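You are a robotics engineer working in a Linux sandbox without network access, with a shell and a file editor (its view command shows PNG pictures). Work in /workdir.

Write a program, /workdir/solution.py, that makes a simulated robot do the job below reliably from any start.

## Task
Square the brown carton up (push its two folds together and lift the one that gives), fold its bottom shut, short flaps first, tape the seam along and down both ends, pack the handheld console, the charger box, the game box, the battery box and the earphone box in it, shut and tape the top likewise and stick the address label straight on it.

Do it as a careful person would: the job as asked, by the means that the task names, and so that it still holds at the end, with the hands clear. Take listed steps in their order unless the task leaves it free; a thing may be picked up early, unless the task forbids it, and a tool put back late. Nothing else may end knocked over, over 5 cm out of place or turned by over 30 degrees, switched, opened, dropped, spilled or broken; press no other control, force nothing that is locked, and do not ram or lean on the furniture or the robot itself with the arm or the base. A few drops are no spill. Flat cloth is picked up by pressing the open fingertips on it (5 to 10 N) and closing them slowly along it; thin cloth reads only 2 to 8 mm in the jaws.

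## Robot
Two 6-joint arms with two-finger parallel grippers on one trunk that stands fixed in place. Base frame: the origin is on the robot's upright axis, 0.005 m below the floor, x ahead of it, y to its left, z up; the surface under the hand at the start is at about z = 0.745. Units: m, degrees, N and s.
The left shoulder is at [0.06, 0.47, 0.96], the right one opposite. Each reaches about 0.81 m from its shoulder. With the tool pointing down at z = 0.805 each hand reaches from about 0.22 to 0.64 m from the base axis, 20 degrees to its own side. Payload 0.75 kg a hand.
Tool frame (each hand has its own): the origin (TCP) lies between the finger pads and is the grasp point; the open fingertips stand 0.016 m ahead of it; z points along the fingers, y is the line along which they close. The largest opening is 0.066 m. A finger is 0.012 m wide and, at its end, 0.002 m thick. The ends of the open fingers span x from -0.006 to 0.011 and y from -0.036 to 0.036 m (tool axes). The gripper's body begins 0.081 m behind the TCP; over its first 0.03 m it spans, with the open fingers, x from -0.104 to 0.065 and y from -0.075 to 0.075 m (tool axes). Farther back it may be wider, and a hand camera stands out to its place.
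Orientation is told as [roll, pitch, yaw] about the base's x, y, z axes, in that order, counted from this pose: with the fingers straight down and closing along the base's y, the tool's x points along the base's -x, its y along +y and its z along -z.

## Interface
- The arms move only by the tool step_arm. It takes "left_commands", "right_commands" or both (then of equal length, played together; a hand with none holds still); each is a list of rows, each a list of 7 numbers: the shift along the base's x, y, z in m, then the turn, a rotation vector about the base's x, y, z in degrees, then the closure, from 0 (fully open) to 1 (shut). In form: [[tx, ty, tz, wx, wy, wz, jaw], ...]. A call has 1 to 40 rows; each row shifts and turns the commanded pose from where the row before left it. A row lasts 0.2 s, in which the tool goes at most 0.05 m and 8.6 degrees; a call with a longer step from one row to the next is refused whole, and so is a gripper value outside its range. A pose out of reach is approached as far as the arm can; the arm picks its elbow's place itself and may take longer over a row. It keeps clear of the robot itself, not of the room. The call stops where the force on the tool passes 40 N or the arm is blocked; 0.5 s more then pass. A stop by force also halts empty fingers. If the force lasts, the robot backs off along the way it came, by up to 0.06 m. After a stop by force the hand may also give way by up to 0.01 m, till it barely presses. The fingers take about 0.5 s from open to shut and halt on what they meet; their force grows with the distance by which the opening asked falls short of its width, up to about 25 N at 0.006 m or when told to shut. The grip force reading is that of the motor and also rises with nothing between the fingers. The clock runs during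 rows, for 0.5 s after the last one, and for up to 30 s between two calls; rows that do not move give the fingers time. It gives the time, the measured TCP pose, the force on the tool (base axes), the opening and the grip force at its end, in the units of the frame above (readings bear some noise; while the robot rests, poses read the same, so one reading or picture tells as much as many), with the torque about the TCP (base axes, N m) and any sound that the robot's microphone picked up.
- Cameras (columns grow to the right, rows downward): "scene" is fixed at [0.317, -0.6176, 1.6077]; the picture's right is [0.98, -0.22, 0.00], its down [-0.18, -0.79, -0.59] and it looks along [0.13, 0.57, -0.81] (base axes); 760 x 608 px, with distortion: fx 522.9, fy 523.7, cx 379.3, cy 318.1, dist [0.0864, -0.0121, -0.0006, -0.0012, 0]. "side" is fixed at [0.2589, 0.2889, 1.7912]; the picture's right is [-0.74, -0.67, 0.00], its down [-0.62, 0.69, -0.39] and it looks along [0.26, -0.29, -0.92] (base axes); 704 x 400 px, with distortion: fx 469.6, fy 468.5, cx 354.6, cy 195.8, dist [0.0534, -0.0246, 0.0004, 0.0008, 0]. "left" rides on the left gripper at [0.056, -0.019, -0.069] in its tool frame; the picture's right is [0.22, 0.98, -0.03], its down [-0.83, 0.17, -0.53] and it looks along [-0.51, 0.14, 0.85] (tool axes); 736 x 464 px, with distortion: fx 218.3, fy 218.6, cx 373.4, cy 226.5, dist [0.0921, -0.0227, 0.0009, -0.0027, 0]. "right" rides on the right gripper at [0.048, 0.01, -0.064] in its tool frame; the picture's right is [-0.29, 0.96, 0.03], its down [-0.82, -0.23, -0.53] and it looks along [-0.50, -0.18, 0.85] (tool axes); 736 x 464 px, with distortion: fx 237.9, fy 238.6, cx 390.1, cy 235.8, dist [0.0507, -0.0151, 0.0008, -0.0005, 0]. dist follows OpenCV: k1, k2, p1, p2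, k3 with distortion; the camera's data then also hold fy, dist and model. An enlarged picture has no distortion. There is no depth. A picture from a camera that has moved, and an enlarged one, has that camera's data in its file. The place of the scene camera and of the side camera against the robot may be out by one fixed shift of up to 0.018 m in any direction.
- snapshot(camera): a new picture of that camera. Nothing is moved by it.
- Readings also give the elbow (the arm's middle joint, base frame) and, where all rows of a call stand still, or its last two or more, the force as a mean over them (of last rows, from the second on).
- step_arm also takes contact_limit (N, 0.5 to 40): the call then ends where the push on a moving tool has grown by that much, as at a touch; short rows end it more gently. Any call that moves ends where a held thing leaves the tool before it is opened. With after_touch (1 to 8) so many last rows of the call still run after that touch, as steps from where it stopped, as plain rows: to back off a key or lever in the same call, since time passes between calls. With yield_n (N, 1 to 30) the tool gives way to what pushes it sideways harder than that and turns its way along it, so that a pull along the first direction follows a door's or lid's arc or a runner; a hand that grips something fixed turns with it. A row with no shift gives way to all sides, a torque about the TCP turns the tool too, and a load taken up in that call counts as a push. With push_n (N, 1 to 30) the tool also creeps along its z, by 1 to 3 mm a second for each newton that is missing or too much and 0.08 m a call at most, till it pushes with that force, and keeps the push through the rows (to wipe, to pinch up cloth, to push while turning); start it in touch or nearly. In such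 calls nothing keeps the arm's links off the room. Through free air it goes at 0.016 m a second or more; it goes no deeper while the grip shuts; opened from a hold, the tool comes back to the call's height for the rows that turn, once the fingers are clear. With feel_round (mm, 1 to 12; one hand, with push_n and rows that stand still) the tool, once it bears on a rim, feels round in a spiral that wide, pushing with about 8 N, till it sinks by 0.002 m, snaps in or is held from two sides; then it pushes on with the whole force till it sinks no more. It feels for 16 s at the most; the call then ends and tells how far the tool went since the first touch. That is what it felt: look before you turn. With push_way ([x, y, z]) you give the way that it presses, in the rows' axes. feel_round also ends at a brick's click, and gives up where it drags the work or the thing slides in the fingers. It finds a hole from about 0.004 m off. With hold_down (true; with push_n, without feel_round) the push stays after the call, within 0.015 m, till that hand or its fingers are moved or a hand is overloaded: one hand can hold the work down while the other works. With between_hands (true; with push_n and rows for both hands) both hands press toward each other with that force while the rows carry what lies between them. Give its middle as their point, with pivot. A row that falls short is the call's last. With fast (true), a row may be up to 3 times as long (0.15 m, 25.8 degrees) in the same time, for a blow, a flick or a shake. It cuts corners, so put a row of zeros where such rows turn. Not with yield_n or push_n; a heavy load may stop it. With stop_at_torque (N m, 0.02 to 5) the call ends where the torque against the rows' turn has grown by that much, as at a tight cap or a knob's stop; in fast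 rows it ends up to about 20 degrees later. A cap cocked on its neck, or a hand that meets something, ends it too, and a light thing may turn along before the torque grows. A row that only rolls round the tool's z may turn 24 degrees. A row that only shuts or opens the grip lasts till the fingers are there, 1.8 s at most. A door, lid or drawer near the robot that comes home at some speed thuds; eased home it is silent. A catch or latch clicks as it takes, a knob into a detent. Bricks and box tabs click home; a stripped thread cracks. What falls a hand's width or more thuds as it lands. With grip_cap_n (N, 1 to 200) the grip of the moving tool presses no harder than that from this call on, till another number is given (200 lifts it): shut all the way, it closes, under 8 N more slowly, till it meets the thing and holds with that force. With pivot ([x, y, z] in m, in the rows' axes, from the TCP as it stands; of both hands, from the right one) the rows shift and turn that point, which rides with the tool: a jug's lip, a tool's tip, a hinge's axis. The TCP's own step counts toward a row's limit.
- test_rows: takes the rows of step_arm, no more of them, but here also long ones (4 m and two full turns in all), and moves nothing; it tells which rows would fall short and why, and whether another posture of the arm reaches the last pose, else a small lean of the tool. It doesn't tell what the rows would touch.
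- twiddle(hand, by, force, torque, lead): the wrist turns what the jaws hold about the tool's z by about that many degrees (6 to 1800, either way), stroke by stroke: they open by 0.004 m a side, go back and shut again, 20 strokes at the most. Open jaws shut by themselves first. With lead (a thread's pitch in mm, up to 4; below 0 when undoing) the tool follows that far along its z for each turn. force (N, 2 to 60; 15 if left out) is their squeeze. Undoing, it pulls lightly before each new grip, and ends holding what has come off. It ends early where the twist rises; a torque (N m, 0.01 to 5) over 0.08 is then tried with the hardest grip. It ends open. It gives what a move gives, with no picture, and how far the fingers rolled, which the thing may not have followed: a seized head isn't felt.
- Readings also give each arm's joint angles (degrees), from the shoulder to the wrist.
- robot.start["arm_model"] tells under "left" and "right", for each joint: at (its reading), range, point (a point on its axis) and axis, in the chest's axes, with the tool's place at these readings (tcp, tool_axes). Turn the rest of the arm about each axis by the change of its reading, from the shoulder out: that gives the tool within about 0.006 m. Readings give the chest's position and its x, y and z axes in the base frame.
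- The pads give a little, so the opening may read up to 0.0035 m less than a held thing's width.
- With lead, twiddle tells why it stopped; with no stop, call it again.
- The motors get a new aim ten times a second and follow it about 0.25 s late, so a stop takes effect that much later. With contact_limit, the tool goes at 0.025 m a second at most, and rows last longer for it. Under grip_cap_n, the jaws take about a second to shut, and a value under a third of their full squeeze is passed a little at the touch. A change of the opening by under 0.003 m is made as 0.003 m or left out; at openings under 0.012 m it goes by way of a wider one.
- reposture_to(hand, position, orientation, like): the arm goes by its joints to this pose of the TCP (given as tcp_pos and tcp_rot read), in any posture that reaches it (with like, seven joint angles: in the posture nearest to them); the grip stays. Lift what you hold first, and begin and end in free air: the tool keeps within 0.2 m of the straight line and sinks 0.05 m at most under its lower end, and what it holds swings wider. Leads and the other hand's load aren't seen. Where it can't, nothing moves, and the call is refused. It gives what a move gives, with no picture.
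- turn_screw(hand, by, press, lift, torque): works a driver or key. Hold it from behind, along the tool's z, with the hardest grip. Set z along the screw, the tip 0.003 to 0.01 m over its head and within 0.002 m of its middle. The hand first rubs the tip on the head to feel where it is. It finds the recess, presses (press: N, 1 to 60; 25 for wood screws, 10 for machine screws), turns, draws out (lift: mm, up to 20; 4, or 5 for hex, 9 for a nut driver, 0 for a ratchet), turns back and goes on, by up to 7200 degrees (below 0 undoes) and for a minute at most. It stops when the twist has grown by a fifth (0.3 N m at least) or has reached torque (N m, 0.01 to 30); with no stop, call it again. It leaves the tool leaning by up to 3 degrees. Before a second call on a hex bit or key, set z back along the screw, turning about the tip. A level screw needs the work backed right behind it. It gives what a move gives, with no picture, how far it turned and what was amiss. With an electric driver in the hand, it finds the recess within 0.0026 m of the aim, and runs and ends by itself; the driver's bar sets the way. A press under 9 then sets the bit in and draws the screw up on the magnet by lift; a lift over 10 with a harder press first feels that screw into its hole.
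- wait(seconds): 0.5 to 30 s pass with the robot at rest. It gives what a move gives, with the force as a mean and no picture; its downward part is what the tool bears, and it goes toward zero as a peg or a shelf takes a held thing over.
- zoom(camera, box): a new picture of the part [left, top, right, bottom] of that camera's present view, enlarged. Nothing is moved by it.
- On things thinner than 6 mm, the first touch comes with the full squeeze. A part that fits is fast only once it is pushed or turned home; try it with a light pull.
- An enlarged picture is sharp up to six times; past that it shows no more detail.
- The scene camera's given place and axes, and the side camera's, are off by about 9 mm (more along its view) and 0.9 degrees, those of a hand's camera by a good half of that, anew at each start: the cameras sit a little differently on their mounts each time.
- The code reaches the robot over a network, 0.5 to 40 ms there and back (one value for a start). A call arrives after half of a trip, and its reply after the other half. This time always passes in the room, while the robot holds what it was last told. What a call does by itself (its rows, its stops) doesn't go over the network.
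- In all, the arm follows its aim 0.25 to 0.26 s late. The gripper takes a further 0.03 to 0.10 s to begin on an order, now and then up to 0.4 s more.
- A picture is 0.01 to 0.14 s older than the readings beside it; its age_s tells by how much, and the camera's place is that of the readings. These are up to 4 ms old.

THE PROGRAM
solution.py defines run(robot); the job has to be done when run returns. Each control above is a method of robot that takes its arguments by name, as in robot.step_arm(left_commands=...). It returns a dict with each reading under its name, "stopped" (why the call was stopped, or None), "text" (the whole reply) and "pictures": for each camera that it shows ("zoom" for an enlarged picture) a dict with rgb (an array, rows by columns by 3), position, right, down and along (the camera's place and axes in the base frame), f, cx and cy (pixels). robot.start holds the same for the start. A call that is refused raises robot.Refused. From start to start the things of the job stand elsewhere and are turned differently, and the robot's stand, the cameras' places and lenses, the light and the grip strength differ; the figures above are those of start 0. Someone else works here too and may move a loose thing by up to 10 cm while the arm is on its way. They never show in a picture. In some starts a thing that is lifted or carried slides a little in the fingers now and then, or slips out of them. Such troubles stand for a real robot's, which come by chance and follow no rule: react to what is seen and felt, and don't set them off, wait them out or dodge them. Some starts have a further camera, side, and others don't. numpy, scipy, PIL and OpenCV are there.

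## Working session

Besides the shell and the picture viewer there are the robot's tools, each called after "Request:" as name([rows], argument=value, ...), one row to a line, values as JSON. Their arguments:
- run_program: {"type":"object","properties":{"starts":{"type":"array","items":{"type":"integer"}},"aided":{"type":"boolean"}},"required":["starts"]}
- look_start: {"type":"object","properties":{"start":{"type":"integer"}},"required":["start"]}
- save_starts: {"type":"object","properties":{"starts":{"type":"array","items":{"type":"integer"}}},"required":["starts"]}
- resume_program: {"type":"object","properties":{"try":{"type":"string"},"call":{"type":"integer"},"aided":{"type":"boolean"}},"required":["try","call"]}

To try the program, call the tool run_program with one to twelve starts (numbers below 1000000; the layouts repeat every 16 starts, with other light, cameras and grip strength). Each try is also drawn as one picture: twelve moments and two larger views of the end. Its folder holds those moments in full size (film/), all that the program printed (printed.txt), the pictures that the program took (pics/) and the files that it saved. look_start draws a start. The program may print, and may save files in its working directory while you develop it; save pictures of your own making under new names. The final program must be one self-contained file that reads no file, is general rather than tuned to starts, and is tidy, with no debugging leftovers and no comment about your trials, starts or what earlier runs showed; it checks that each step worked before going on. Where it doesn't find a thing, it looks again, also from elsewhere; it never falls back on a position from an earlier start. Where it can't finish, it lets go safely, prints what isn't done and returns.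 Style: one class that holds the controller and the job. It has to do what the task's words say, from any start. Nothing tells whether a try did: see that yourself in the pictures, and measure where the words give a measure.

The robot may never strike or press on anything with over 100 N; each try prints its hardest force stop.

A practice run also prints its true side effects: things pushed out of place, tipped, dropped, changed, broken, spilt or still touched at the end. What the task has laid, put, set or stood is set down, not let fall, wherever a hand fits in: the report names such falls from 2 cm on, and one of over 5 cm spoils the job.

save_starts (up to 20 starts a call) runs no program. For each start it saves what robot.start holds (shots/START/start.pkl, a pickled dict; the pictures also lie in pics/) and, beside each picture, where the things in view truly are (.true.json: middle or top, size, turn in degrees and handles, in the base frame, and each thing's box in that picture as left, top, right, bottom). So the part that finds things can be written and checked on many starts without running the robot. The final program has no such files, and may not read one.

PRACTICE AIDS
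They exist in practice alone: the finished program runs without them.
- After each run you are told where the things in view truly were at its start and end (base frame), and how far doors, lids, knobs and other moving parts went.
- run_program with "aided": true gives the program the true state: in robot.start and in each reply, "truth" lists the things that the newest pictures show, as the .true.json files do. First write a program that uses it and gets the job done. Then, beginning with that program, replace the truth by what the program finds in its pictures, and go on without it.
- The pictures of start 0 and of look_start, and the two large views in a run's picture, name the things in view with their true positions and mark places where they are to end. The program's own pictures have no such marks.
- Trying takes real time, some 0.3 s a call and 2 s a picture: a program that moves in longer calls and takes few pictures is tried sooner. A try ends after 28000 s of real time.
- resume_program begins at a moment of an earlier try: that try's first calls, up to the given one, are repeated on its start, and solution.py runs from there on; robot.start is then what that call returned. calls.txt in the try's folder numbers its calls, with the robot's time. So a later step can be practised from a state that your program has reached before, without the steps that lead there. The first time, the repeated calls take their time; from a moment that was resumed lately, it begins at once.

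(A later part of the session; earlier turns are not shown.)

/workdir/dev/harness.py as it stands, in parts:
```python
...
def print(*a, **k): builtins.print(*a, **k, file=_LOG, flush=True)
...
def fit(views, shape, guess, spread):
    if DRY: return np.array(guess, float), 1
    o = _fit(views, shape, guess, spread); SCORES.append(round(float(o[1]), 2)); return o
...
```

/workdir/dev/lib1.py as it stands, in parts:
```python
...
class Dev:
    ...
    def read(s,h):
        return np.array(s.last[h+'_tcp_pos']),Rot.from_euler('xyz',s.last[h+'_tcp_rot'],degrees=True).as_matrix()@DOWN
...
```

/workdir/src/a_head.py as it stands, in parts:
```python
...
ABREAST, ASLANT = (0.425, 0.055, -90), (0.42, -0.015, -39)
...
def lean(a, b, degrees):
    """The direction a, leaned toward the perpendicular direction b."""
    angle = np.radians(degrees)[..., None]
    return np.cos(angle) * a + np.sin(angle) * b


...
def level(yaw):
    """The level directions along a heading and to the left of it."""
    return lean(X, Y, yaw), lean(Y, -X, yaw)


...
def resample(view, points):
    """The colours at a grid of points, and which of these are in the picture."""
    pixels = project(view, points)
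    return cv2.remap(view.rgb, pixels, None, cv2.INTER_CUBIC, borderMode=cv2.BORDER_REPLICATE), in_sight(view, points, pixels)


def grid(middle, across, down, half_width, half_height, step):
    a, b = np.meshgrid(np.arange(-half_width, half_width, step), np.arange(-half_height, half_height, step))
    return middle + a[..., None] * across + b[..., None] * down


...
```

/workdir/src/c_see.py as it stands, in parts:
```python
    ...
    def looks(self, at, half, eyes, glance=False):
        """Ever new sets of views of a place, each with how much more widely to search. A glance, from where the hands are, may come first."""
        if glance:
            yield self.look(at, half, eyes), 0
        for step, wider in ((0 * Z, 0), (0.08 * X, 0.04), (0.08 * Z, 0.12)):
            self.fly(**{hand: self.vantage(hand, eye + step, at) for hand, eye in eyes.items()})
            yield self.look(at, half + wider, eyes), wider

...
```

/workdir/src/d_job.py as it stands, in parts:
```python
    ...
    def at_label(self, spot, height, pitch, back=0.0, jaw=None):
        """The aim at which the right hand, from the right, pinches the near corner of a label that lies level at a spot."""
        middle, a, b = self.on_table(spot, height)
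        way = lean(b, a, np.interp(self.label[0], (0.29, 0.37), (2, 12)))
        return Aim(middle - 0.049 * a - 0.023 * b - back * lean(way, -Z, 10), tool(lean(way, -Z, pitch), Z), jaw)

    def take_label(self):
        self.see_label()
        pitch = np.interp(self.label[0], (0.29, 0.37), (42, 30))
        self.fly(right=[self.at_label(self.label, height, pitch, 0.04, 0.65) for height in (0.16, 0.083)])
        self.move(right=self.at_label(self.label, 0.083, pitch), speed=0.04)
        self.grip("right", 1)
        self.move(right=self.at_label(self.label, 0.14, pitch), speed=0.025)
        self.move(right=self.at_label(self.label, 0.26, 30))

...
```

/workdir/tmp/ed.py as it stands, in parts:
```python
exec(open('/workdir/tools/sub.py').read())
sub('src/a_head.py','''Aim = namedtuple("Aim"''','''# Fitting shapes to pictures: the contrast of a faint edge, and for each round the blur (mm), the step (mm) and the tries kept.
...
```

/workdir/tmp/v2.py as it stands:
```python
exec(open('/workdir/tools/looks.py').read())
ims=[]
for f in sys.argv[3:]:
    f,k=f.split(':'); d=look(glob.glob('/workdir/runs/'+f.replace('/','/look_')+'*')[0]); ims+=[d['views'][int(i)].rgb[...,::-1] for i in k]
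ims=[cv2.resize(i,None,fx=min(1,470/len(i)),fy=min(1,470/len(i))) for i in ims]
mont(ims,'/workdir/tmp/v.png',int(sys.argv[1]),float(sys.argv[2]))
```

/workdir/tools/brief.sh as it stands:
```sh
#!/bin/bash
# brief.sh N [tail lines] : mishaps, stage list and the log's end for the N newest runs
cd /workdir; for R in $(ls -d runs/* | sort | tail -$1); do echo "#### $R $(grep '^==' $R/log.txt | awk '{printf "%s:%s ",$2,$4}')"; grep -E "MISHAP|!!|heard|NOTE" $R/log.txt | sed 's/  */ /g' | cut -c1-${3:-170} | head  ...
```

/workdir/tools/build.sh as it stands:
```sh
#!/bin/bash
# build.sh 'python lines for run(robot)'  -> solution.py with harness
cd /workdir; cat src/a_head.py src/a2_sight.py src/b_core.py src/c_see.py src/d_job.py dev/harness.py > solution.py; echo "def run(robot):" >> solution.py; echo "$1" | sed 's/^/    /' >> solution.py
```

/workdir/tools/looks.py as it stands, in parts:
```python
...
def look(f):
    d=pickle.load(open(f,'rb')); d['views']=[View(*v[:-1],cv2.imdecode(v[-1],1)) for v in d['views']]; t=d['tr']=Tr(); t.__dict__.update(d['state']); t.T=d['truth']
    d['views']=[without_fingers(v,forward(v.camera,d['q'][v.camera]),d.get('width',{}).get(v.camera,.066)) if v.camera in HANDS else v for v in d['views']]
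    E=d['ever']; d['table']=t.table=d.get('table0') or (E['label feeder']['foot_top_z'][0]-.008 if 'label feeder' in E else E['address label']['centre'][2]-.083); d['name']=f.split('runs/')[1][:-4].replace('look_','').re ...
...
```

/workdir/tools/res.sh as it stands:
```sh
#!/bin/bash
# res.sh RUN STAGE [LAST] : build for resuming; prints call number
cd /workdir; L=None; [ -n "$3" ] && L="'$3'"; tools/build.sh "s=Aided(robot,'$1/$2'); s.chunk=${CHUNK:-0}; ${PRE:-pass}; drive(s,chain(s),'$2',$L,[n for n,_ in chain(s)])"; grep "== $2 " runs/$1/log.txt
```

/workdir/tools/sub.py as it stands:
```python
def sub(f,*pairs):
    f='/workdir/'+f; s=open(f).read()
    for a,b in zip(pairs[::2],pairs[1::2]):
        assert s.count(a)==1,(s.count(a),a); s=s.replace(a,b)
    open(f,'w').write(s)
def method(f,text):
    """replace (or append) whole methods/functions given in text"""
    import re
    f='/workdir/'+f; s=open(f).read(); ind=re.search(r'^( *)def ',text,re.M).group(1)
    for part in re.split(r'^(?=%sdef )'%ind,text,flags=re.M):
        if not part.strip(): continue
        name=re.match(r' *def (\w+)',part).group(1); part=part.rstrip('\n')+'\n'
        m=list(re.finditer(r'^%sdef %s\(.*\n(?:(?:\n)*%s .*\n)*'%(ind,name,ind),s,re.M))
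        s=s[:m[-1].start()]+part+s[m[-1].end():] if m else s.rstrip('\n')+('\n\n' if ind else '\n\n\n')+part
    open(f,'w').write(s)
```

```bash
cd /workdir; tools/brief.sh 1 50
```

```text
#### runs/081_start3 lay:216 stand2:234 splay:246 pack:255 short2:357 slide3:369 long2:377 tape2:386 label:437 
 heard 409 ['snap', 'rip']
 heard 423 ['rip', 'snap', 'rip']
 heard 424 ['snap']
 !! 442 None ["right hand out of reach, approached as far as the arm can: row 18 (row 18: the arm would meet the robot's body; short by 0.007 m and 0.0 degrees)"]
...
== lay call 216 t 363 cpu 0
 carton [421,53,-91,0,81,80,90,86] err [8,1,0,1,-9,-10,0,-4] [0.28] #20
 sleeve t746.7 [466,53,-89,92] err [6,-1,1,3] [0.19] #21
== stand2 call 234 t 402 cpu 2
 carton [431,59,-90,2,2,0,-2,0] err [7,2,0,1,1,0,-1,-1] [0.28] #22
== splay call 246 t 421 cpu 2
 carton [434,55,-96,1,2,0,-67,-62] err [9,2,0,1,1,0,0,2] [0.26] #23
== pack call 255 t 446 cpu 3
 items han[9,2,0,-7] cha[9,2,0,-6] gam[9,2,0,-5] bat[9,3,0,-7] ear[8,2,0,-4] [0.32,0.32,0.59,0.57,0.57,0.58] #24
 item handheld console [559,247,-24,113,49,18,11] [5,1,0,0] [0.2]
 items cha[9,2,1,-6] gam[9,2,0,-6] bat[10,3,0,-8] ear[8,2,0,-4] [0.59,0.56,0.58,0.58] #26
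 item game box [556,352,-35,69,51,18,5] [8,2,0,-5] [0.51]
 items cha[9,2,0,-5] bat[9,3,0,-7] ear[8,2,-1,-4] [0.59,0.59,0.59] #28
 drag charger box [ 0.668 0.322 -66.545] [ 0.611 0.342 -66.545]
 items cha[10,2,1,-6] bat[10,3,0,-8] ear[8,3,0,-5] [0.57,0.57,0.58] #29
 item charger box [623,335,-72,63,47,33,5] [9,1,1,-5] [0.51]
 items bat[10,3,0,-7] ear[8,2,0,-4] [0.57,0.58] #31
 drag battery box [ 0.691 0.437 -41.258] [ 0.615 0.409 -41.258]
 items bat[9,2,-1,-6] ear[9,3,0,-5] [0.6,0.58] #32
 item battery box [624,412,-43,59,40,20,5] [9,2,0,-6] [0.54]
 items ear[8,2,0,-4] [0.58] #34
 item earphone box [583,473,5,50,50,25,6] [8,1,0,-3] [0.52]
 carton [433,54,-96,1,0,-1,-66,-62] err [9,1,0,0,-1,-1,-1,2] [0.27] #36
== short2 call 357 t 592 cpu 8
 carton [433,55,-97,2,85,86,-65,-62] err [7,1,-1,1,1,1,0,2] [0.29] #37
== slide3 call 369 t 629 cpu 8
 carton [421,-16,-39,0,82,90,-65,-61] err [8,1,0,0,-3,5,0,3] [0.38] #38
== long2 call 377 t 646 cpu 9
 carton [423,-11,-38,0,86,89,46,42] err [8,2,-1,0,-1,3,1,1] [0.41] #39
== tape2 call 386 t 670 cpu 10
 gun [425,-271,-14,783] err [7,1,0,-3] [0.5] #40
 gun [425,-271,-14,783] err [7,1,0,-3] [0.45] #41
 held ([1,1,-2],[-1.0,1.6,-0.1]) true-seen ([-2,-6,6],[-0.1,0.5,0.6]) [0.39]
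 carton [423,-11,-38,0,90,90,90,90] err [8,2,0,0,0,0,0,0] [0.33] #43
== label call 437 t 768 cpu 13
 label [299,-361,-14,831] err [8,0,0,-1] [0.6] #44
RuntimeError: the arms were stopped: right hand out of reach,approached as far as the arm can: row 18 (row 18: the arm would meet the robot's body; short by 0.007 m and 0
```

```bash
cd /workdir && grep -E '^   (40[5-9]|41[0-9]|42[0-9]|44[0-9]) ' runs/081_start3/log.txt | sed 's/  */ /g; s/, /,/g; s/[a-z]*[BTW]=[-0-9]* //g; s/ l \[.* r \[/ r [/; s/,-*[0-9]*,90,90,90,90//' | cut -c1-200; python3 tmp/v2.py 2 0.75 081_start3/043:0123
```

```text
 406 r [658,-182,905] err [1,0,2] F [4,0,0] w21.6/28 q3 54 roller [140,1,-47] slip [0,1,0] box [415,-13,-38,0,87,87,45,41]
 407 l [383,20,858] err [-1,0,1] F [2,-5,12] w65.2/0 q3 97 roller [140,1,-47] slip [0,1,0] box [415,-13,-38]
 408 r [646,-170,902] err [1,2,1] F [9,-3,1] w22.4/27 q3 57 roller [125,-1,-54] slip [0,0,4] box [415,-13,-38]
 409 r [644,-169,956] err [-1,3,-1] F [8,-3,-1] w22.8/28 q3 54 roller [126,-1,-3] slip [0,0,6] box [415,-13,-38]
 410 r [508,-63,1057] err [-1,1,0] F [1,1,0] w21.6/28 q3 86 roller [89,0,27] slip [0,1,1] box [415,-13,-38]
 411 r [501,-59,1045] err [-3,1,-3] F [0,2,8] w21.6/28 q3 88 roller [87,-2,14] slip [0,0,1] box [415,-13,-38]
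 412 r [516,-70,1045] err [-4,2,-3] F [1,1,6] w21.6/27 q3 87 roller [101,-3,15] slip [0,0,0] box [415,-13,-38]
 413 r [502,-61,1045] err [-2,-1,-3] F [0,0,7] w21.6/28 q3 88 roller [86,-7,15] slip [0,0,0] box [415,-13,-38]
 414 r [470,-36,1045] err [-1,-2,-3] F [0,-1,6] w21.6/27 q3 89 roller [47,-5,14] slip [0,0,0] box [415,-13,-38]
 415 l [384,20,887] err [0,0,1] F [0,-1,-1] w65.8/0 q3 96 roller [47,-5,14] slip [0,0,0] box [415,-13,-38]
 416 l [422,59,888] err [0,-1,1] F [2,-2,0] w65.8/0 q3 61 roller [47,-5,14] slip [0,0,0] box [415,-13,-38]
 417 l [420,61,853] err [-1,2,-3] F [0,0,9] w65.6/0 q3 64 roller [45,-7,15] slip [0,-1,0] box [415,-13,-38]
 418 r [327,78,1041] err [-1,-1,-4] F [1,2,6] w21.6/27 q3 80 roller [-96,-3,14] slip [0,0,0] box [415,-13,-38]
 419 r [225,160,960] err [-2,0,-1] F [0,4,0] w21.6/27 q3 55 roller [-142,-2,-24] slip [0,-1,0] box [415,-13,-38]
 420 r [230,158,958] err [-1,1,4] F [-6,11,2] w22.8/28 q3 55 roller [-129,-3,-18] slip [0,-2,-6] box [415,-13,-38]
 421 r [233,155,969] err [2,-2,-5] F [-3,8,-2] w23.6/28 q3 54 roller [-130,-7,-12] slip [0,-2,-8] box [415,-13,-38]
 422 r [235,155,955] err [4,-2,1] F [-4,9,1] w23.8/27 q3 55 roller [-131,-9,-28] slip [1,-3,-9] box [415,-13,-38]
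 423 r [234,156,926] err [3,-1,0] F [-5,-2,2] w23.8/28 q3 55 roller [-131,-12,-55] slip [1,-4,-9] box [415,-13,-38]
 424 r [282,118,968] err [5,-3,1] F [-2,1,-1] w24.0/28 q3 75 roller [-139,-13,-53] slip [1,-5,-9] box [415,-13,-38]
 425 r [258,135,968] err [-1,0,0] F [-1,2,1] w22.4/27 q3 71 roller [-166,-3,-54] slip [0,-1,-4] box [415,-13,-38]
 426 r [282,116,1081] err [1,0,1] F [1,3,0] w21.8/27 q3 66 roller [-171,2,51] slip [0,0,-2] box [415,-13,-38]
 427 l [424,62,915] err [2,2,-2] F [1,-1,0] w65.8/0 q3 58 roller [-172,2,50] slip [0,0,-2] box [415,-13,-38]
 428 r [464,-319,933] err [-1,1,-4] F [0,0,-2] w21.8/27 q3 118 roller [333,-217,-62] slip [0,0,-1] box [415,-13,-38]
 429 r [385,-279,776] err [-1,0,0] F [-1,0,0] w21.6/28 q3 132 C[462,48,801] -38/90
 442 r [233,-409,882] err [-1,0,45] F [2,0,-3] w22.8/0 q3 161 [0.291,-0.361,0.832] -104.0 0 [0.831,0.833]
 442 r [233,-409,882] err [0,0,0] F [1,-1,1] w22.8/0 q3 160 [0.291,-0.361,0.832] -104.0 0 [0.831,0.833]
```

View /workdir/tmp/v.png

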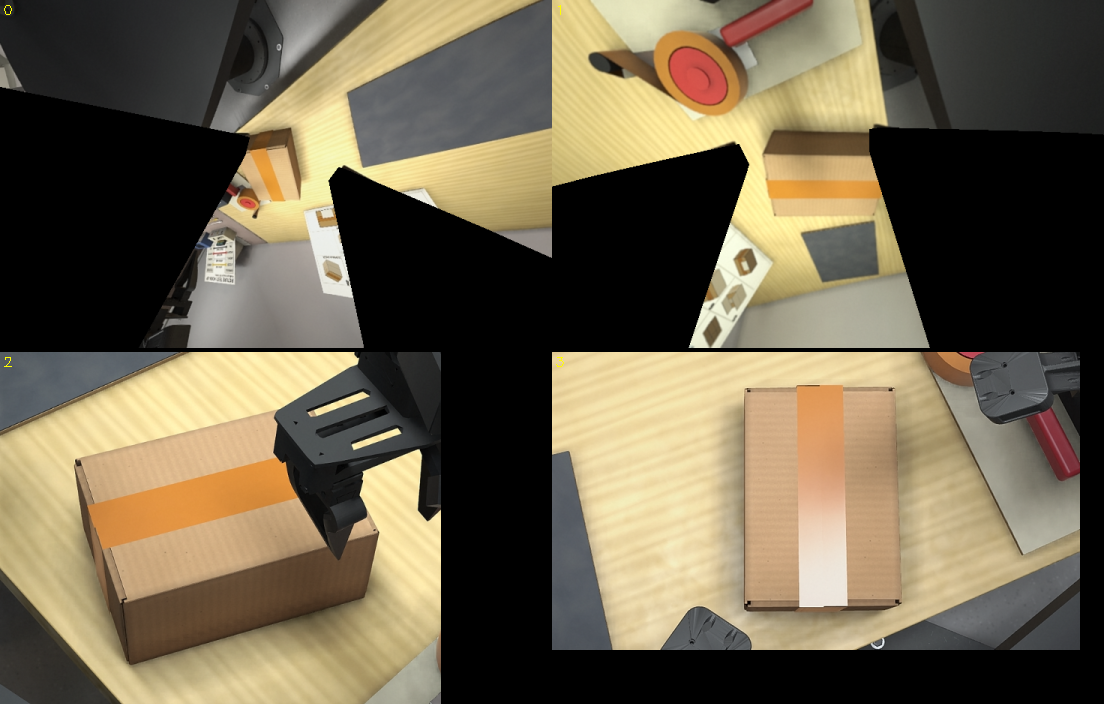

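```bash
cd /workdir && tools/build.sh "s=Aided(robot,'081_start3/label'); s.see_label()
def test(aim):
    p0,R0=s.command['right']; p,R=s.lead('right',inverse('right',aim.place,aim.axes))
    t=robot.test_rows(right_commands=[[*(p+.1*Z-p0).tolist(),*turn_of(R@R0.T).tolist(),.65],[0,0,-.1,0,0,0,.65]])['text']; return t
m,a,b=s.on_table(s.label,.083); k=0
for dx in (0,-.015):
  for pitch in (25,33,42,50):
    o=[]
    for yaw in (2,-8,-16,-24):
        ts=[test(Aim(m+dx*X-.049*a-(.023+back)*b-.17*back*Z,tool(lean(lean(b,a,yaw),-Z,pitch),Z))) for back in (0,.03)]
        if k<1: print(ts); k+=1
        o.append(''.join('x' if 'short by' in t else '.' for t in ts))
    print(dx,pitch,o)
print(ts)"
```

```text
(no output)
```

Request:
resume_program(try="081_start3", call=437, aided=true)

```text
start 3: the program ran to its end; ended at 773 s after 68 calls; force stops 0; side effects: none; picture: runs/082_start3/film.png
truly, at the start (base frame, m): brown carton middle [0.487, 0.044, 0.751], turned -101.0 degrees; handheld console middle [0.553, 0.242, 0.767], turned 154.0 degrees; brown carton inside top [0.444, 0.053, 0.827], turned -101.0 degrees; charger box middle [0.659, 0.319, 0.773], turned -67.0 degrees; game box middle [0.548, 0.349, 0.766], turned -35.0 degrees; battery box middle [0.68, 0.433, 0.767], turned 139.0 degrees; earphone box middle [0.575, 0.471, 0.769], turned -85.0 degrees; address label middle [0.291, -0.361, 0.832], turned -104.0 degrees; brown carton back bottom flap middle [0.371, -0.086, 0.76], turned to 0.0 degrees (shut 90.0, open 0.0); black job board middle [0.594, 0.367, 0.753], turned -24.0 degrees; brown carton right bottom flap middle [0.368, -0.121, 0.753], turned to -0.0 degrees (shut 90.0, open 0.0); brown carton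 back wall middle [0.458, -0.103, 0.76], turned to 178.0 degrees (shut 90.0, open 0.0); brown carton front bottom flap middle [0.4, 0.061, 0.751], turned to 0.0 degrees (shut 90.0, open 0.0); brown carton left bottom flap middle [0.411, 0.095, 0.757], turned to 0.0 degrees (shut 90.0, open 0.0); red tape gun middle [0.376, -0.261, 0.786], turned -14.0 degrees; brown carton left wall middle [0.494, 0.078, 0.757], turned to 2.0 degrees (shut 90.0, open 0.0)
truly, at the end (base frame, m): brown carton middle [0.462, 0.048, 0.801], turned -38.0 degrees; handheld console middle [0.362, 0.033, 0.766], turned -127.0 degrees; charger box middle [0.395, -0.039, 0.769], turned 51.0 degrees; game box middle [0.484, -0.037, 0.765], turned 51.0 degrees; battery box middle [0.439, 0.019, 0.762], turned -128.0 degrees; earphone box middle [0.438, 0.019, 0.784], turned -38.0 degrees; address label middle [0.291, -0.361, 0.832], turned -104.0 degrees; label feeder middle [0.316, -0.368, 0.794], turned -104.0 degrees; cream job board middle [0.368, -0.321, 0.753], turned -104.0 degrees; red tape gun middle [0.42, -0.273, 0.786], turned -14.0 degrees; brown carton left top flap middle [0.357, 0.032, 0.848], turned to 90.0 degrees (shut 90.0, open 0.0); brown carton left wall middle [0.327, 0.055, 0.801], turned to 89.5 degrees (shut 90.0, open 0.0); brown carton front top flap middle [0.438, 0.018, 0.852], turned to 90.3 degrees (shut 90.0, open 0.0); brown carton back wall middle [0.368, -0.074, 0.801], turned to 90.5 degrees (shut 90.0, open 0.0); brown carton back top flap middle [0.392, -0.044, 0.852], turned to 90.3 degrees (shut 90.0, open 0.0); brown carton left bottom flap middle [0.357, 0.032, 0.754], turned to 89.7 degrees (shut 90.0, open 0.0)
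truly, parts that move: brown carton back bottom flap turns from 90 (shut) to 0 (open) degrees: 0 at the start, 0 to 90.3 on the way, 90 at the end; brown carton right bottom flap turns from 90 (shut) to 0 (open) degrees: -0 at the start, -0 to 90 on the way, 89.8 at the end; brown carton back wall turns from 90 (shut) to 0 (open) degrees: 178 at the start, 90.5 to 178 on the way, 90.5 at the end; brown carton front bottom flap turns from 90 (shut) to 0 (open) degrees: 0 at the start, 0 to 90.3 on the way, 90 at the end; brown carton left bottom flap turns from 90 (shut) to 0 (open) degrees: 0 at the start, 0 to 90 on the way, 89.7 at the end; brown carton left wall turns from 90 (shut) to 0 (open) degrees: 2 at the start, 2 to 89.5 on the way, 89.5 at the end; brown carton right wall turns from 90 (shut) to 0 (open) degrees: 89.2 at the start, 89.2 to 89.5 on the way, 89.5 at the end; brown carton front top flap turns from 90 (shut) to 0 (open) degrees: 1.3 at the start, -110 to 90.3 on the way, 90.3 at the end
```

```bash
cd /workdir; cut -c1-700 $(ls -d runs/* | tail -1)/log.txt
```

```text
  label [298, -361, -14, 830] err [7, 0, 0, -2] [0.61] #44
["right hand would fall short: row 2 (row 2: the arm would meet the robot's body; short by 0.006 m and 0.0 degrees; no clear posture reaches the last pose from here; it does with the tool turned by [-14.0, 4.0, 1.0] degrees about the base axes)", "right hand would fall short: row 2 (row 2: the arm would meet the robot's body; short by 0.022 m and 0.0 degrees; no clear posture reaches the last pose from here; it does with the tool turned by [-14.0, 4.0, 1.0] degrees about the base axes)"]
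0 25 ['xx', '.x', '..', '..']
0 33 ['.x', '..', '..', '..']
0 42 ['.x', '..', '..', '..']
0 50 ['..', '..', '..', '..']
-0.015 25 ['xx', 'xx', '.x', '..']
-0.015 33 ['xx', '.x', '.x', '..']
-0.015 42 ['xx', '.x', '..', '..']
-0.015 50 ['xx', '..', '..', '..']
['every row is in reach', 'every row is in reach']
```

```bash
cd /workdir && cat > tmp/e.py <<'E'
exec(open('/workdir/tools/sub.py').read())
sub('src/d_job.py',"np.interp(self.label[0], (0.29, 0.37), (2, 12))","np.interp(self.label[0], (0.28, 0.37), (-16, 10))",
"- back * lean(way, -Z, 10), tool","- back * lean(b, -Z, 10), tool","np.interp(self.label[0], (0.29, 0.37), (42, 30))","np.interp(self.label[0], (0.28, 0.37), (44, 30))")
E
python3 tmp/e.py; tools/res.sh 081_start3 label
```

```text
== label call 437 t 768 cpu 13
```

Request:
resume_program(try="081_start3", call=437, aided=true)

```text
start 3: the program ran to its end; ended at 839 s after 40 calls; force stops 0; side effects: none; picture: runs/083_start3/film.png
truly, at the start (base frame, m): brown carton middle [0.487, 0.044, 0.751], turned -101.0 degrees; handheld console middle [0.553, 0.242, 0.767], turned 154.0 degrees; brown carton inside top [0.444, 0.053, 0.827], turned -101.0 degrees; charger box middle [0.659, 0.319, 0.773], turned -67.0 degrees; game box middle [0.548, 0.349, 0.766], turned -35.0 degrees; battery box middle [0.68, 0.433, 0.767], turned 139.0 degrees; earphone box middle [0.575, 0.471, 0.769], turned -85.0 degrees; address label middle [0.291, -0.361, 0.832], turned -104.0 degrees; brown carton back bottom flap middle [0.371, -0.086, 0.76], turned to 0.0 degrees (shut 90.0, open 0.0); black job board middle [0.594, 0.367, 0.753], turned -24.0 degrees; brown carton right bottom flap middle [0.368, -0.121, 0.753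], turned to -0.0 degrees (shut 90.0, open 0.0); brown carton back wall middle [0.458, -0.103, 0.76], turned to 178.0 degrees (shut 90.0, open 0.0); brown carton front bottom flap middle [0.4, 0.061, 0.751], turned to 0.0 degrees (shut 90.0, open 0.0); brown carton left bottom flap middle [0.411, 0.095, 0.757], turned to 0.0 degrees (shut 90.0, open 0.0); red tape gun middle [0.376, -0.261, 0.786], turned -14.0 degrees; brown carton left wall middle [0.494, 0.078, 0.757], turned to 2.0 degrees (shut 90.0, open 0.0)
truly, at the end (base frame, m): brown carton middle [0.461, 0.048, 0.801], turned -38.0 degrees; address label middle [0.394, -0.034, 0.854], turned -127.0 degrees; brown carton back top flap middle [0.391, -0.043, 0.852], turned to 90.3 degrees (shut 90.0, open 0.0); brown carton back wall middle [0.367, -0.073, 0.801], turned to 90.5 degrees (shut 90.0, open 0.0); brown carton right top flap middle [0.472, -0.058, 0.848], turned to 90.0 degrees (shut 90.0, open 0.0); brown carton left top flap middle [0.356, 0.033, 0.848], turned to 90.0 degrees (shut 90.0, open 0.0); brown carton front top flap middle [0.437, 0.018, 0.852], turned to 90.2 degrees (shut 90.0, open 0.0); red tape gun middle [0.42, -0.272, 0.786], turned -14.0 degrees; brown carton left wall middle [0.326, 0.056, 0.801], turned to 89.5 degrees (shut 90.0, open 0.0); label feeder middle [0.316, -0.367, 0.794], turned -104.0 degrees; brown carton right wall middle [0.502, -0.082, 0.801], turned to 89.5 degrees (shut 90.0, open 0.0); cream job board middle [0.368, -0.321, 0.753], turned -104.0 degrees; brown carton front bottom flap middle [0.437, 0.018, 0.751], turned to 90.0 degrees (shut 90.0, open 0.0); black job board middle [0.595, 0.368, 0.753], turned -24.0 degrees
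truly, parts that move: brown carton back bottom flap turns from 90 (shut) to 0 (open) degrees: 0 at the start, 0 to 90 on the way, 90 at the end; brown carton right bottom flap turns from 90 (shut) to 0 (open) degrees: -0 at the start, -0 to -0 on the way, -0 at the end; brown carton back wall turns from 90 (shut) to 0 (open) degrees: 178 at the start, 90.5 to 178 on the way, 90.5 at the end; brown carton front bottom flap turns from 90 (shut) to 0 (open) degrees: 0 at the start, 0 to 90 on the way, 90 at the end; brown carton left bottom flap turns from 90 (shut) to 0 (open) degrees: 0 at the start, 0 to 0 on the way, 0 at the end; brown carton left wall turns from 90 (shut) to 0 (open) degrees: 2 at the start, 2 to 89.5 on the way, 89.5 at the end; brown carton back top flap turns from 90 (shut) to 0 (open) degrees: 90.3 at the start, 90.3 to 90.3 on the way, 90.3 at the end; brown carton right top flap turns from 90 (shut) to 0 (open) degrees: 90 at the start, 90 to 90 on the way, 90 at the end
```

```bash
cd /workdir; R=$(ls runs | tail -1); sed 's/  */ /g; s/, /,/g' runs/$R/log.txt | cut -c1-170 | head -30; python3 tmp/v2.py 3 0.6 $R/045:0123 $R/046:23
```

```text
== label call 437 t 768 cpu 0
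 438 r [286,-320,1005] err [0,1,1] F [-1,0,-1] w65.8/0 q3 121 [0.291,-0.361,0.832] -104.0 0 [0.831,0.833]
 label [299,-361,-14,831] err [8,0,0,-1] [0.61] #44
 442 r [236,-409,835] err [0,0,-1] F [1,0,-3] w22.8/0 q3 154 [0.291,-0.361,0.832] -104.0 0 [0.831,0.833]
 443 r [244,-371,829] err [-2,0,0] F [0,0,-3] w22.8/0 q3 155 [0.291,-0.361,0.832] -104.0 0 [0.831,0.833]
 444 r [244,-367,833] err [-2,3,3] F [-4,-2,17] w1.2/28 q3 155 [0.291,-0.361,0.838] -104.0 0 [0.831,0.846]
 445 r [245,-371,887] err [0,0,0] F [0,0,0] w0.0/28 q3 153 [0.291,-0.373,0.875] -107.0 45 [0.845,0.904]
 446 r [247,-372,1006] err [1,-1,0] F [0,0,0] w0.0/27 q3 143 [0.292,-0.371,0.995] -106.0 36 [0.968,1.021]
 447 r [352,-23,927] err [0,-1,1] F [-1,0,0] w0.0/28 q3 127 [0.393,-0.041,0.916] -127.0 23 [0.893,0.938]
 452 l [440,-57,917] err [3,1,1] F [1,-3,0] w45.8/0 q3 54 [0.392,-0.041,0.914] -127.0 24 [0.89,0.938]
 453 r [353,-21,868] err [1,1,1] F [1,1,-1] w0.0/28 q3 125 [0.397,-0.037,0.864] -127.0 12 [0.853,0.875]
 454 l [437,-59,858] err [-1,-2,2] F [2,-2,10] w45.4/0 q3 60 [0.397,-0.036,0.863] -127.0 25 [0.853,0.872]
 455 r [353,-21,868] err [1,1,1] F [2,3,-3] w10.0/0 q3 125 [0.397,-0.036,0.862] -127.0 24 [0.853,0.87]
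 456 r [329,-52,877] err [1,1,1] F [0,0,-1] w10.0/0 q3 134 [0.395,-0.035,0.857] -127.0 8 [0.853,0.861]
 457 r [316,-219,977] err [0,0,0] F [1,1,0] w10.0/0 q3 137 [0.395,-0.035,0.856] -127.0 6 [0.853,0.859]
 458 l [444,-64,858] err [0,-2,2] F [6,-8,10] w52.6/0 q3 56 [0.395,-0.035,0.854] -127.0 0 [0.853,0.854]
 459 l [430,-55,858] err [-2,-3,2] F [-1,0,9] w52.4/0 q3 63 [0.395,-0.035,0.854] -127.0 0 [0.853,0.854]
 460 l [418,-45,858] err [-1,-2,2] F [2,-4,11] w52.4/0 q3 69 [0.395,-0.035,0.854] -127.0 0 [0.853,0.854]
 461 l [405,-34,858] err [-2,-2,2] F [2,-3,12] w52.4/0 q3 75 [0.395,-0.035,0.854] -127.0 0 [0.853,0.854]
 462 l [391,-26,858] err [-2,-3,2] F [1,-1,12] w52.2/0 q3 80 [0.395,-0.035,0.854] -127.0 0 [0.853,0.854]
 463 l [379,-14,858] err [-2,-1,2] F [0,0,10] w52.4/0 q3 85 [0.394,-0.035,0.854] -127.0 0 [0.853,0.854]
 464 l [367,-4,858] err [-1,-1,2] F [0,-1,12] w52.4/0 q3 89 [0.394,-0.034,0.854] -127.0 0 [0.853,0.854]
 465 l [366,-4,858] err [-3,-1,2] F [0,-1,9] w19.6/0 q3 89 [0.394,-0.034,0.854] -127.0 0 [0.853,0.854]
 466 l [381,-13,858] err [0,0,2] F [0,0,12] w19.8/0 q3 85 [0.394,-0.034,0.854] -127.0 0 [0.853,0.854]
 467 l [392,-23,858] err [-2,0,2] F [0,1,12] w19.6/0 q3 80 [0.394,-0.034,0.854] -127.0 0 [0.853,0.854]
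 468 l [405,-32,858] err [-2,0,2] F [-2,2,10] w19.6/0 q3 75 [0.394,-0.034,0.854] -127.0 0 [0.853,0.854]
 469 l [419,-43,858] err [0,0,2] F [0,-1,12] w19.8/0 q3 69 [0.394,-0.035,0.854] -127.0 0 [0.853,0.854]
 470 l [431,-54,858] err [0,-1,2] F [2,-5,11] w19.8/0 q3 63 [0.394,-0.035,0.854] -127.0 0 [0.853,0.854]
 471 l [442,-63,857] err [-2,0,2] F [-4,4,10] w19.6/0 q3 56 [0.394,-0.034,0.854] -127.0 0 [0.853,0.854]
 472 l [444,-63,918] err [0,0,3] F [2,-1,0] w19.8/0 q3 50 [0.394,-0.034,0.854] -127.0 0 [0.853,0.854]
```

View /workdir/tmp/v.png

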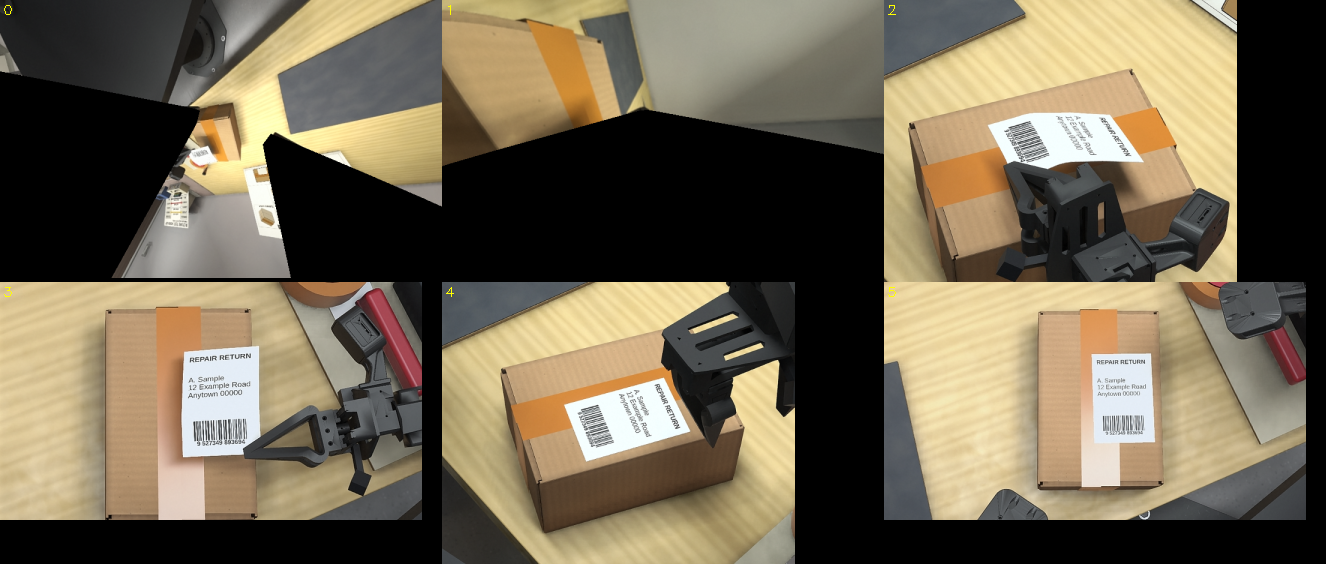

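```bash
cd /workdir; cat tools/looks.py; cat > tmp/p3.py <<'E'
exec(open('/workdir/tools/looks.py').read())
E
ls runs/07[3-6]*/look*{square,stand}* runs/08[13]*/look* | tr '\n' ' '
```

```text
"""offline access to look_*.pkl"""
import pickle,glob,sys,time,os
from functools import partial
exec(open('/workdir/src/a_head.py').read()); exec(open('/workdir/src/a2_sight.py').read())
sys.path.insert(0,'/workdir/tools'); from mont import mont
np.set_printoptions(precision=3,suppress=True,linewidth=220); cv2.setNumThreads(1)
def r(v,k=1,n=0): return np.round(np.asarray(v,float)*k,n).astype(int if n==0 else float).tolist()
_h=open('/workdir/dev/harness.py').read(); exec('class Tr:\n'+_h[_h.index('    def true_sleeve'):_h.index('class Aided')]+'    def on_table(s,p): return [np.array([p[0],p[1],s.table])]')
def look(f):
    d=pickle.load(open(f,'rb')); d['views']=[View(*v[:-1],cv2.imdecode(v[-1],1)) for v in d['views']]; t=d['tr']=Tr(); t.__dict__.update(d['state']); t.T=d['truth']
    d['views']=[without_fingers(v,forward(v.camera,d['q'][v.camera]),d.get('width',{}).get(v.camera,.066)) if v.camera in HANDS else v for v in d['views']]
    E=d['ever']; d['table']=t.table=d.get('table0') or (E['label feeder']['foot_top_z'][0]-.008 if 'label feeder' in E else E['address label']['centre'][2]-.083); d['name']=f.split('runs/')[1][:-4].replace('look_','').replace('_start','s'); return d
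def drawn(views,lines,plates,half=.2,size=380):
    at=lines.mean((0,1)); out=[]
    for v in views:
        v=facing_view(v,at,half); k=size/len(v.rgb); im=cv2.resize(v.rgb[...,::-1],(size,size),interpolation=cv2.INTER_CUBIC)
        P=np.vstack([np.linspace(a,b,2+int(np.linalg.norm(b-a)/half*25)) for a,b in lines]); P=P[unhidden(v,plates,P)]
        for p in project(v,P): cv2.circle(im,tuple(int(((c+.5)*k-.5)*8) for c in p),5,(0,255,0),-1,cv2.LINE_AA,3)
        out.append(im)
    return out
runs/074_start10/look_009_square.pkl runs/074_start10/look_010_stand.pkl runs/074_start3/look_010_square.pkl runs/074_start3/look_011_stand.pkl runs/074_start5/look_012_square.pkl runs/074_start5/look_013_stand.pkl runs/075_start12/look_010_square.pkl runs/075_start12/look_011_stand.pkl runs/075_start3/look_010_square.pkl runs/075_start3/look_011_stand.pkl runs/075_start5/look_010_square.pkl runs/075_start5/look_011_stand.pkl runs/081_start3/look_020_lay.pkl runs/081_start3/look_021_lay.pkl runs/081_start3/look_022_stand2.pkl runs/081_start3/look_023_splay.pkl runs/081_start3/look_024_pack.pkl runs/081_start3/look_025_pack.pkl runs/081_start3/look_026_pack.pkl runs/081_start3/look_027_pack.pkl runs/081_start3/look_028_pack.pkl runs/081_start3/look_029_pack.pkl runs/081_start3/look_030_pack.pkl runs/081_start3/look_031_pack.pkl runs/081_start3/look_032_pack.pkl runs/081_start3/look_033_pack.pkl runs/081_start3/look_034_pack.pkl runs/081_start3/look_035_pack.pkl runs/081_start3/look_036_pack.pkl runs/081_start3/look_037_short2.pkl runs/081_start3/look_038_slide3.pkl runs/081_start3/look_039_long2.pkl runs/081_start3/look_040_tape2.pkl runs/081_start3/look_041_tape2.pkl runs/081_start3/look_042_tape2.pkl runs/081_start3/look_043_tape2.pkl runs/081_start3/look_044_label.pkl runs/083_start3/look_044_label.pkl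 runs/083_start3/look_045_label.pkl runs/083_start3/look_046_label.pkl 
```

```bash
cd /workdir && cat > tmp/p3.py <<'E'
exec(open('/workdir/tools/looks.py').read())
def both(d,rl,rs,ang):
    t=d['state']['table']
    a=fit(d['views'],partial(sleeve_shape,rim=rl),[.465,.055,-90,90,t],(0.12,0.16,35,15,0.003))[1]
    b=fit(d['views'],partial(carton_shape,table=t,rim=rs),[*ABREAST,0,*[ang]*4],(0.11,0.11,25,12,10,10,10,10))[1]
    print(d['name'],'lying %.2f standing %.2f'%(a,b))
for f in sorted(glob.glob('/workdir/runs/07[45]*/look*_square.pkl'))[:4]+sorted(glob.glob('/workdir/runs/07[45]*/look*_stand.pkl'))[:4]: both(look(f),.175,.175,0)
for f,par in (('081_start3/look_020_lay',(.104,.175,90)),('081_start3/look_021_lay',(.104,.175,90)),('081_start3/look_021_lay',(.104,.104,0)),('081_start3/look_022_stand2',(.104,.104,0)),('081_start3/look_022_stand2',(.104,.175,90))): both(look('/workdir/runs/%s.pkl'%f),*par)
out=[]
for f in ('081_start3/look_024_pack','081_start3/look_025_pack'):
    d=look('/workdir/runs/%s.pkl'%f); t=d['truth']['handheld console']; print(t['size']); a,b=level(t['yaw'])
    for v in d['views']: out.append(resample(v,grid(np.array(t['centre'])+[.009,.002,t['size'][2]/2-.004],a,-b,.08,.05,.0004))[0])
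cv2.imwrite('/workdir/tmp/v.png',np.vstack([np.hstack(out[:3]),np.hstack(out[3:])])[...,::-1])
E
python3 tmp/p3.py
```

```text
Traceback (most recent call last):
  File "/workdir/tmp/p3.py", line 7, in <module>
    for f in sorted(glob.glob('/workdir/runs/07[45]*/look*_square.pkl'))[:4]+sorted(glob.glob('/workdir/runs/07[45]*/look*_stand.pkl'))[:4]: both(look(f),.175,.175,0)
                                                                                                                                             ~~~~^^^^^^^^^^^^^^^^^^^^^
  File "/workdir/tmp/p3.py", line 4, in both
    a=fit(d['views'],partial(sleeve_shape,rim=rl),[.465,.055,-90,90,t],(0.12,0.16,35,15,0.003))[1]
      ~~~^^^^^^^^^^^^^^^^^^^^^^^^^^^^^^^^^^^^^^^^^^^^^^^^^^^^^^^^^^^^^^^^^^^^^^^^^^^^^^^^^^^^^^
  File "<string>", line 26, in fit
NameError: name 'DRY' is not defined
```

View /workdir/tmp/v.png

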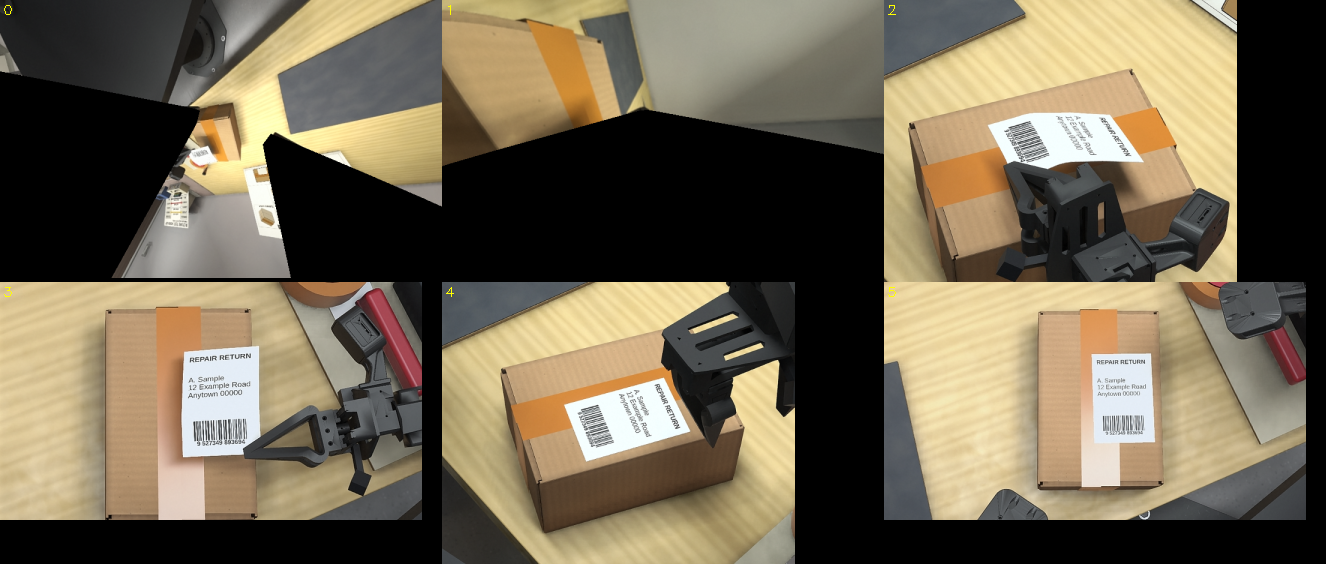

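```bash
cd /workdir && sed -i "s/_h.index('class Aided')/_h.index('_fit = fit')/" tools/looks.py && rm tmp/v.png && python3 tmp/p3.py
```

```text
074s10/009_square lying 0.22 standing 0.08
074s3/010_square lying 0.20 standing 0.06
074s5/012_square lying 0.23 standing 0.09
075s12/010_square lying 0.28 standing 0.09
074s10/010_stand lying 0.09 standing 0.21
074s3/011_stand lying 0.11 standing 0.24
074s5/013_stand lying 0.07 standing 0.23
075s12/011_stand lying 0.09 standing 0.28
081s3/020_lay lying 0.12 standing 0.29
081s3/021_lay lying 0.19 standing 0.08
081s3/021_lay lying 0.19 standing 0.09
081s3/022_stand2 lying 0.14 standing 0.28
081s3/022_stand2 lying 0.14 standing 0.18
[0.124, 0.055, 0.02]
[0.124, 0.055, 0.02]
```

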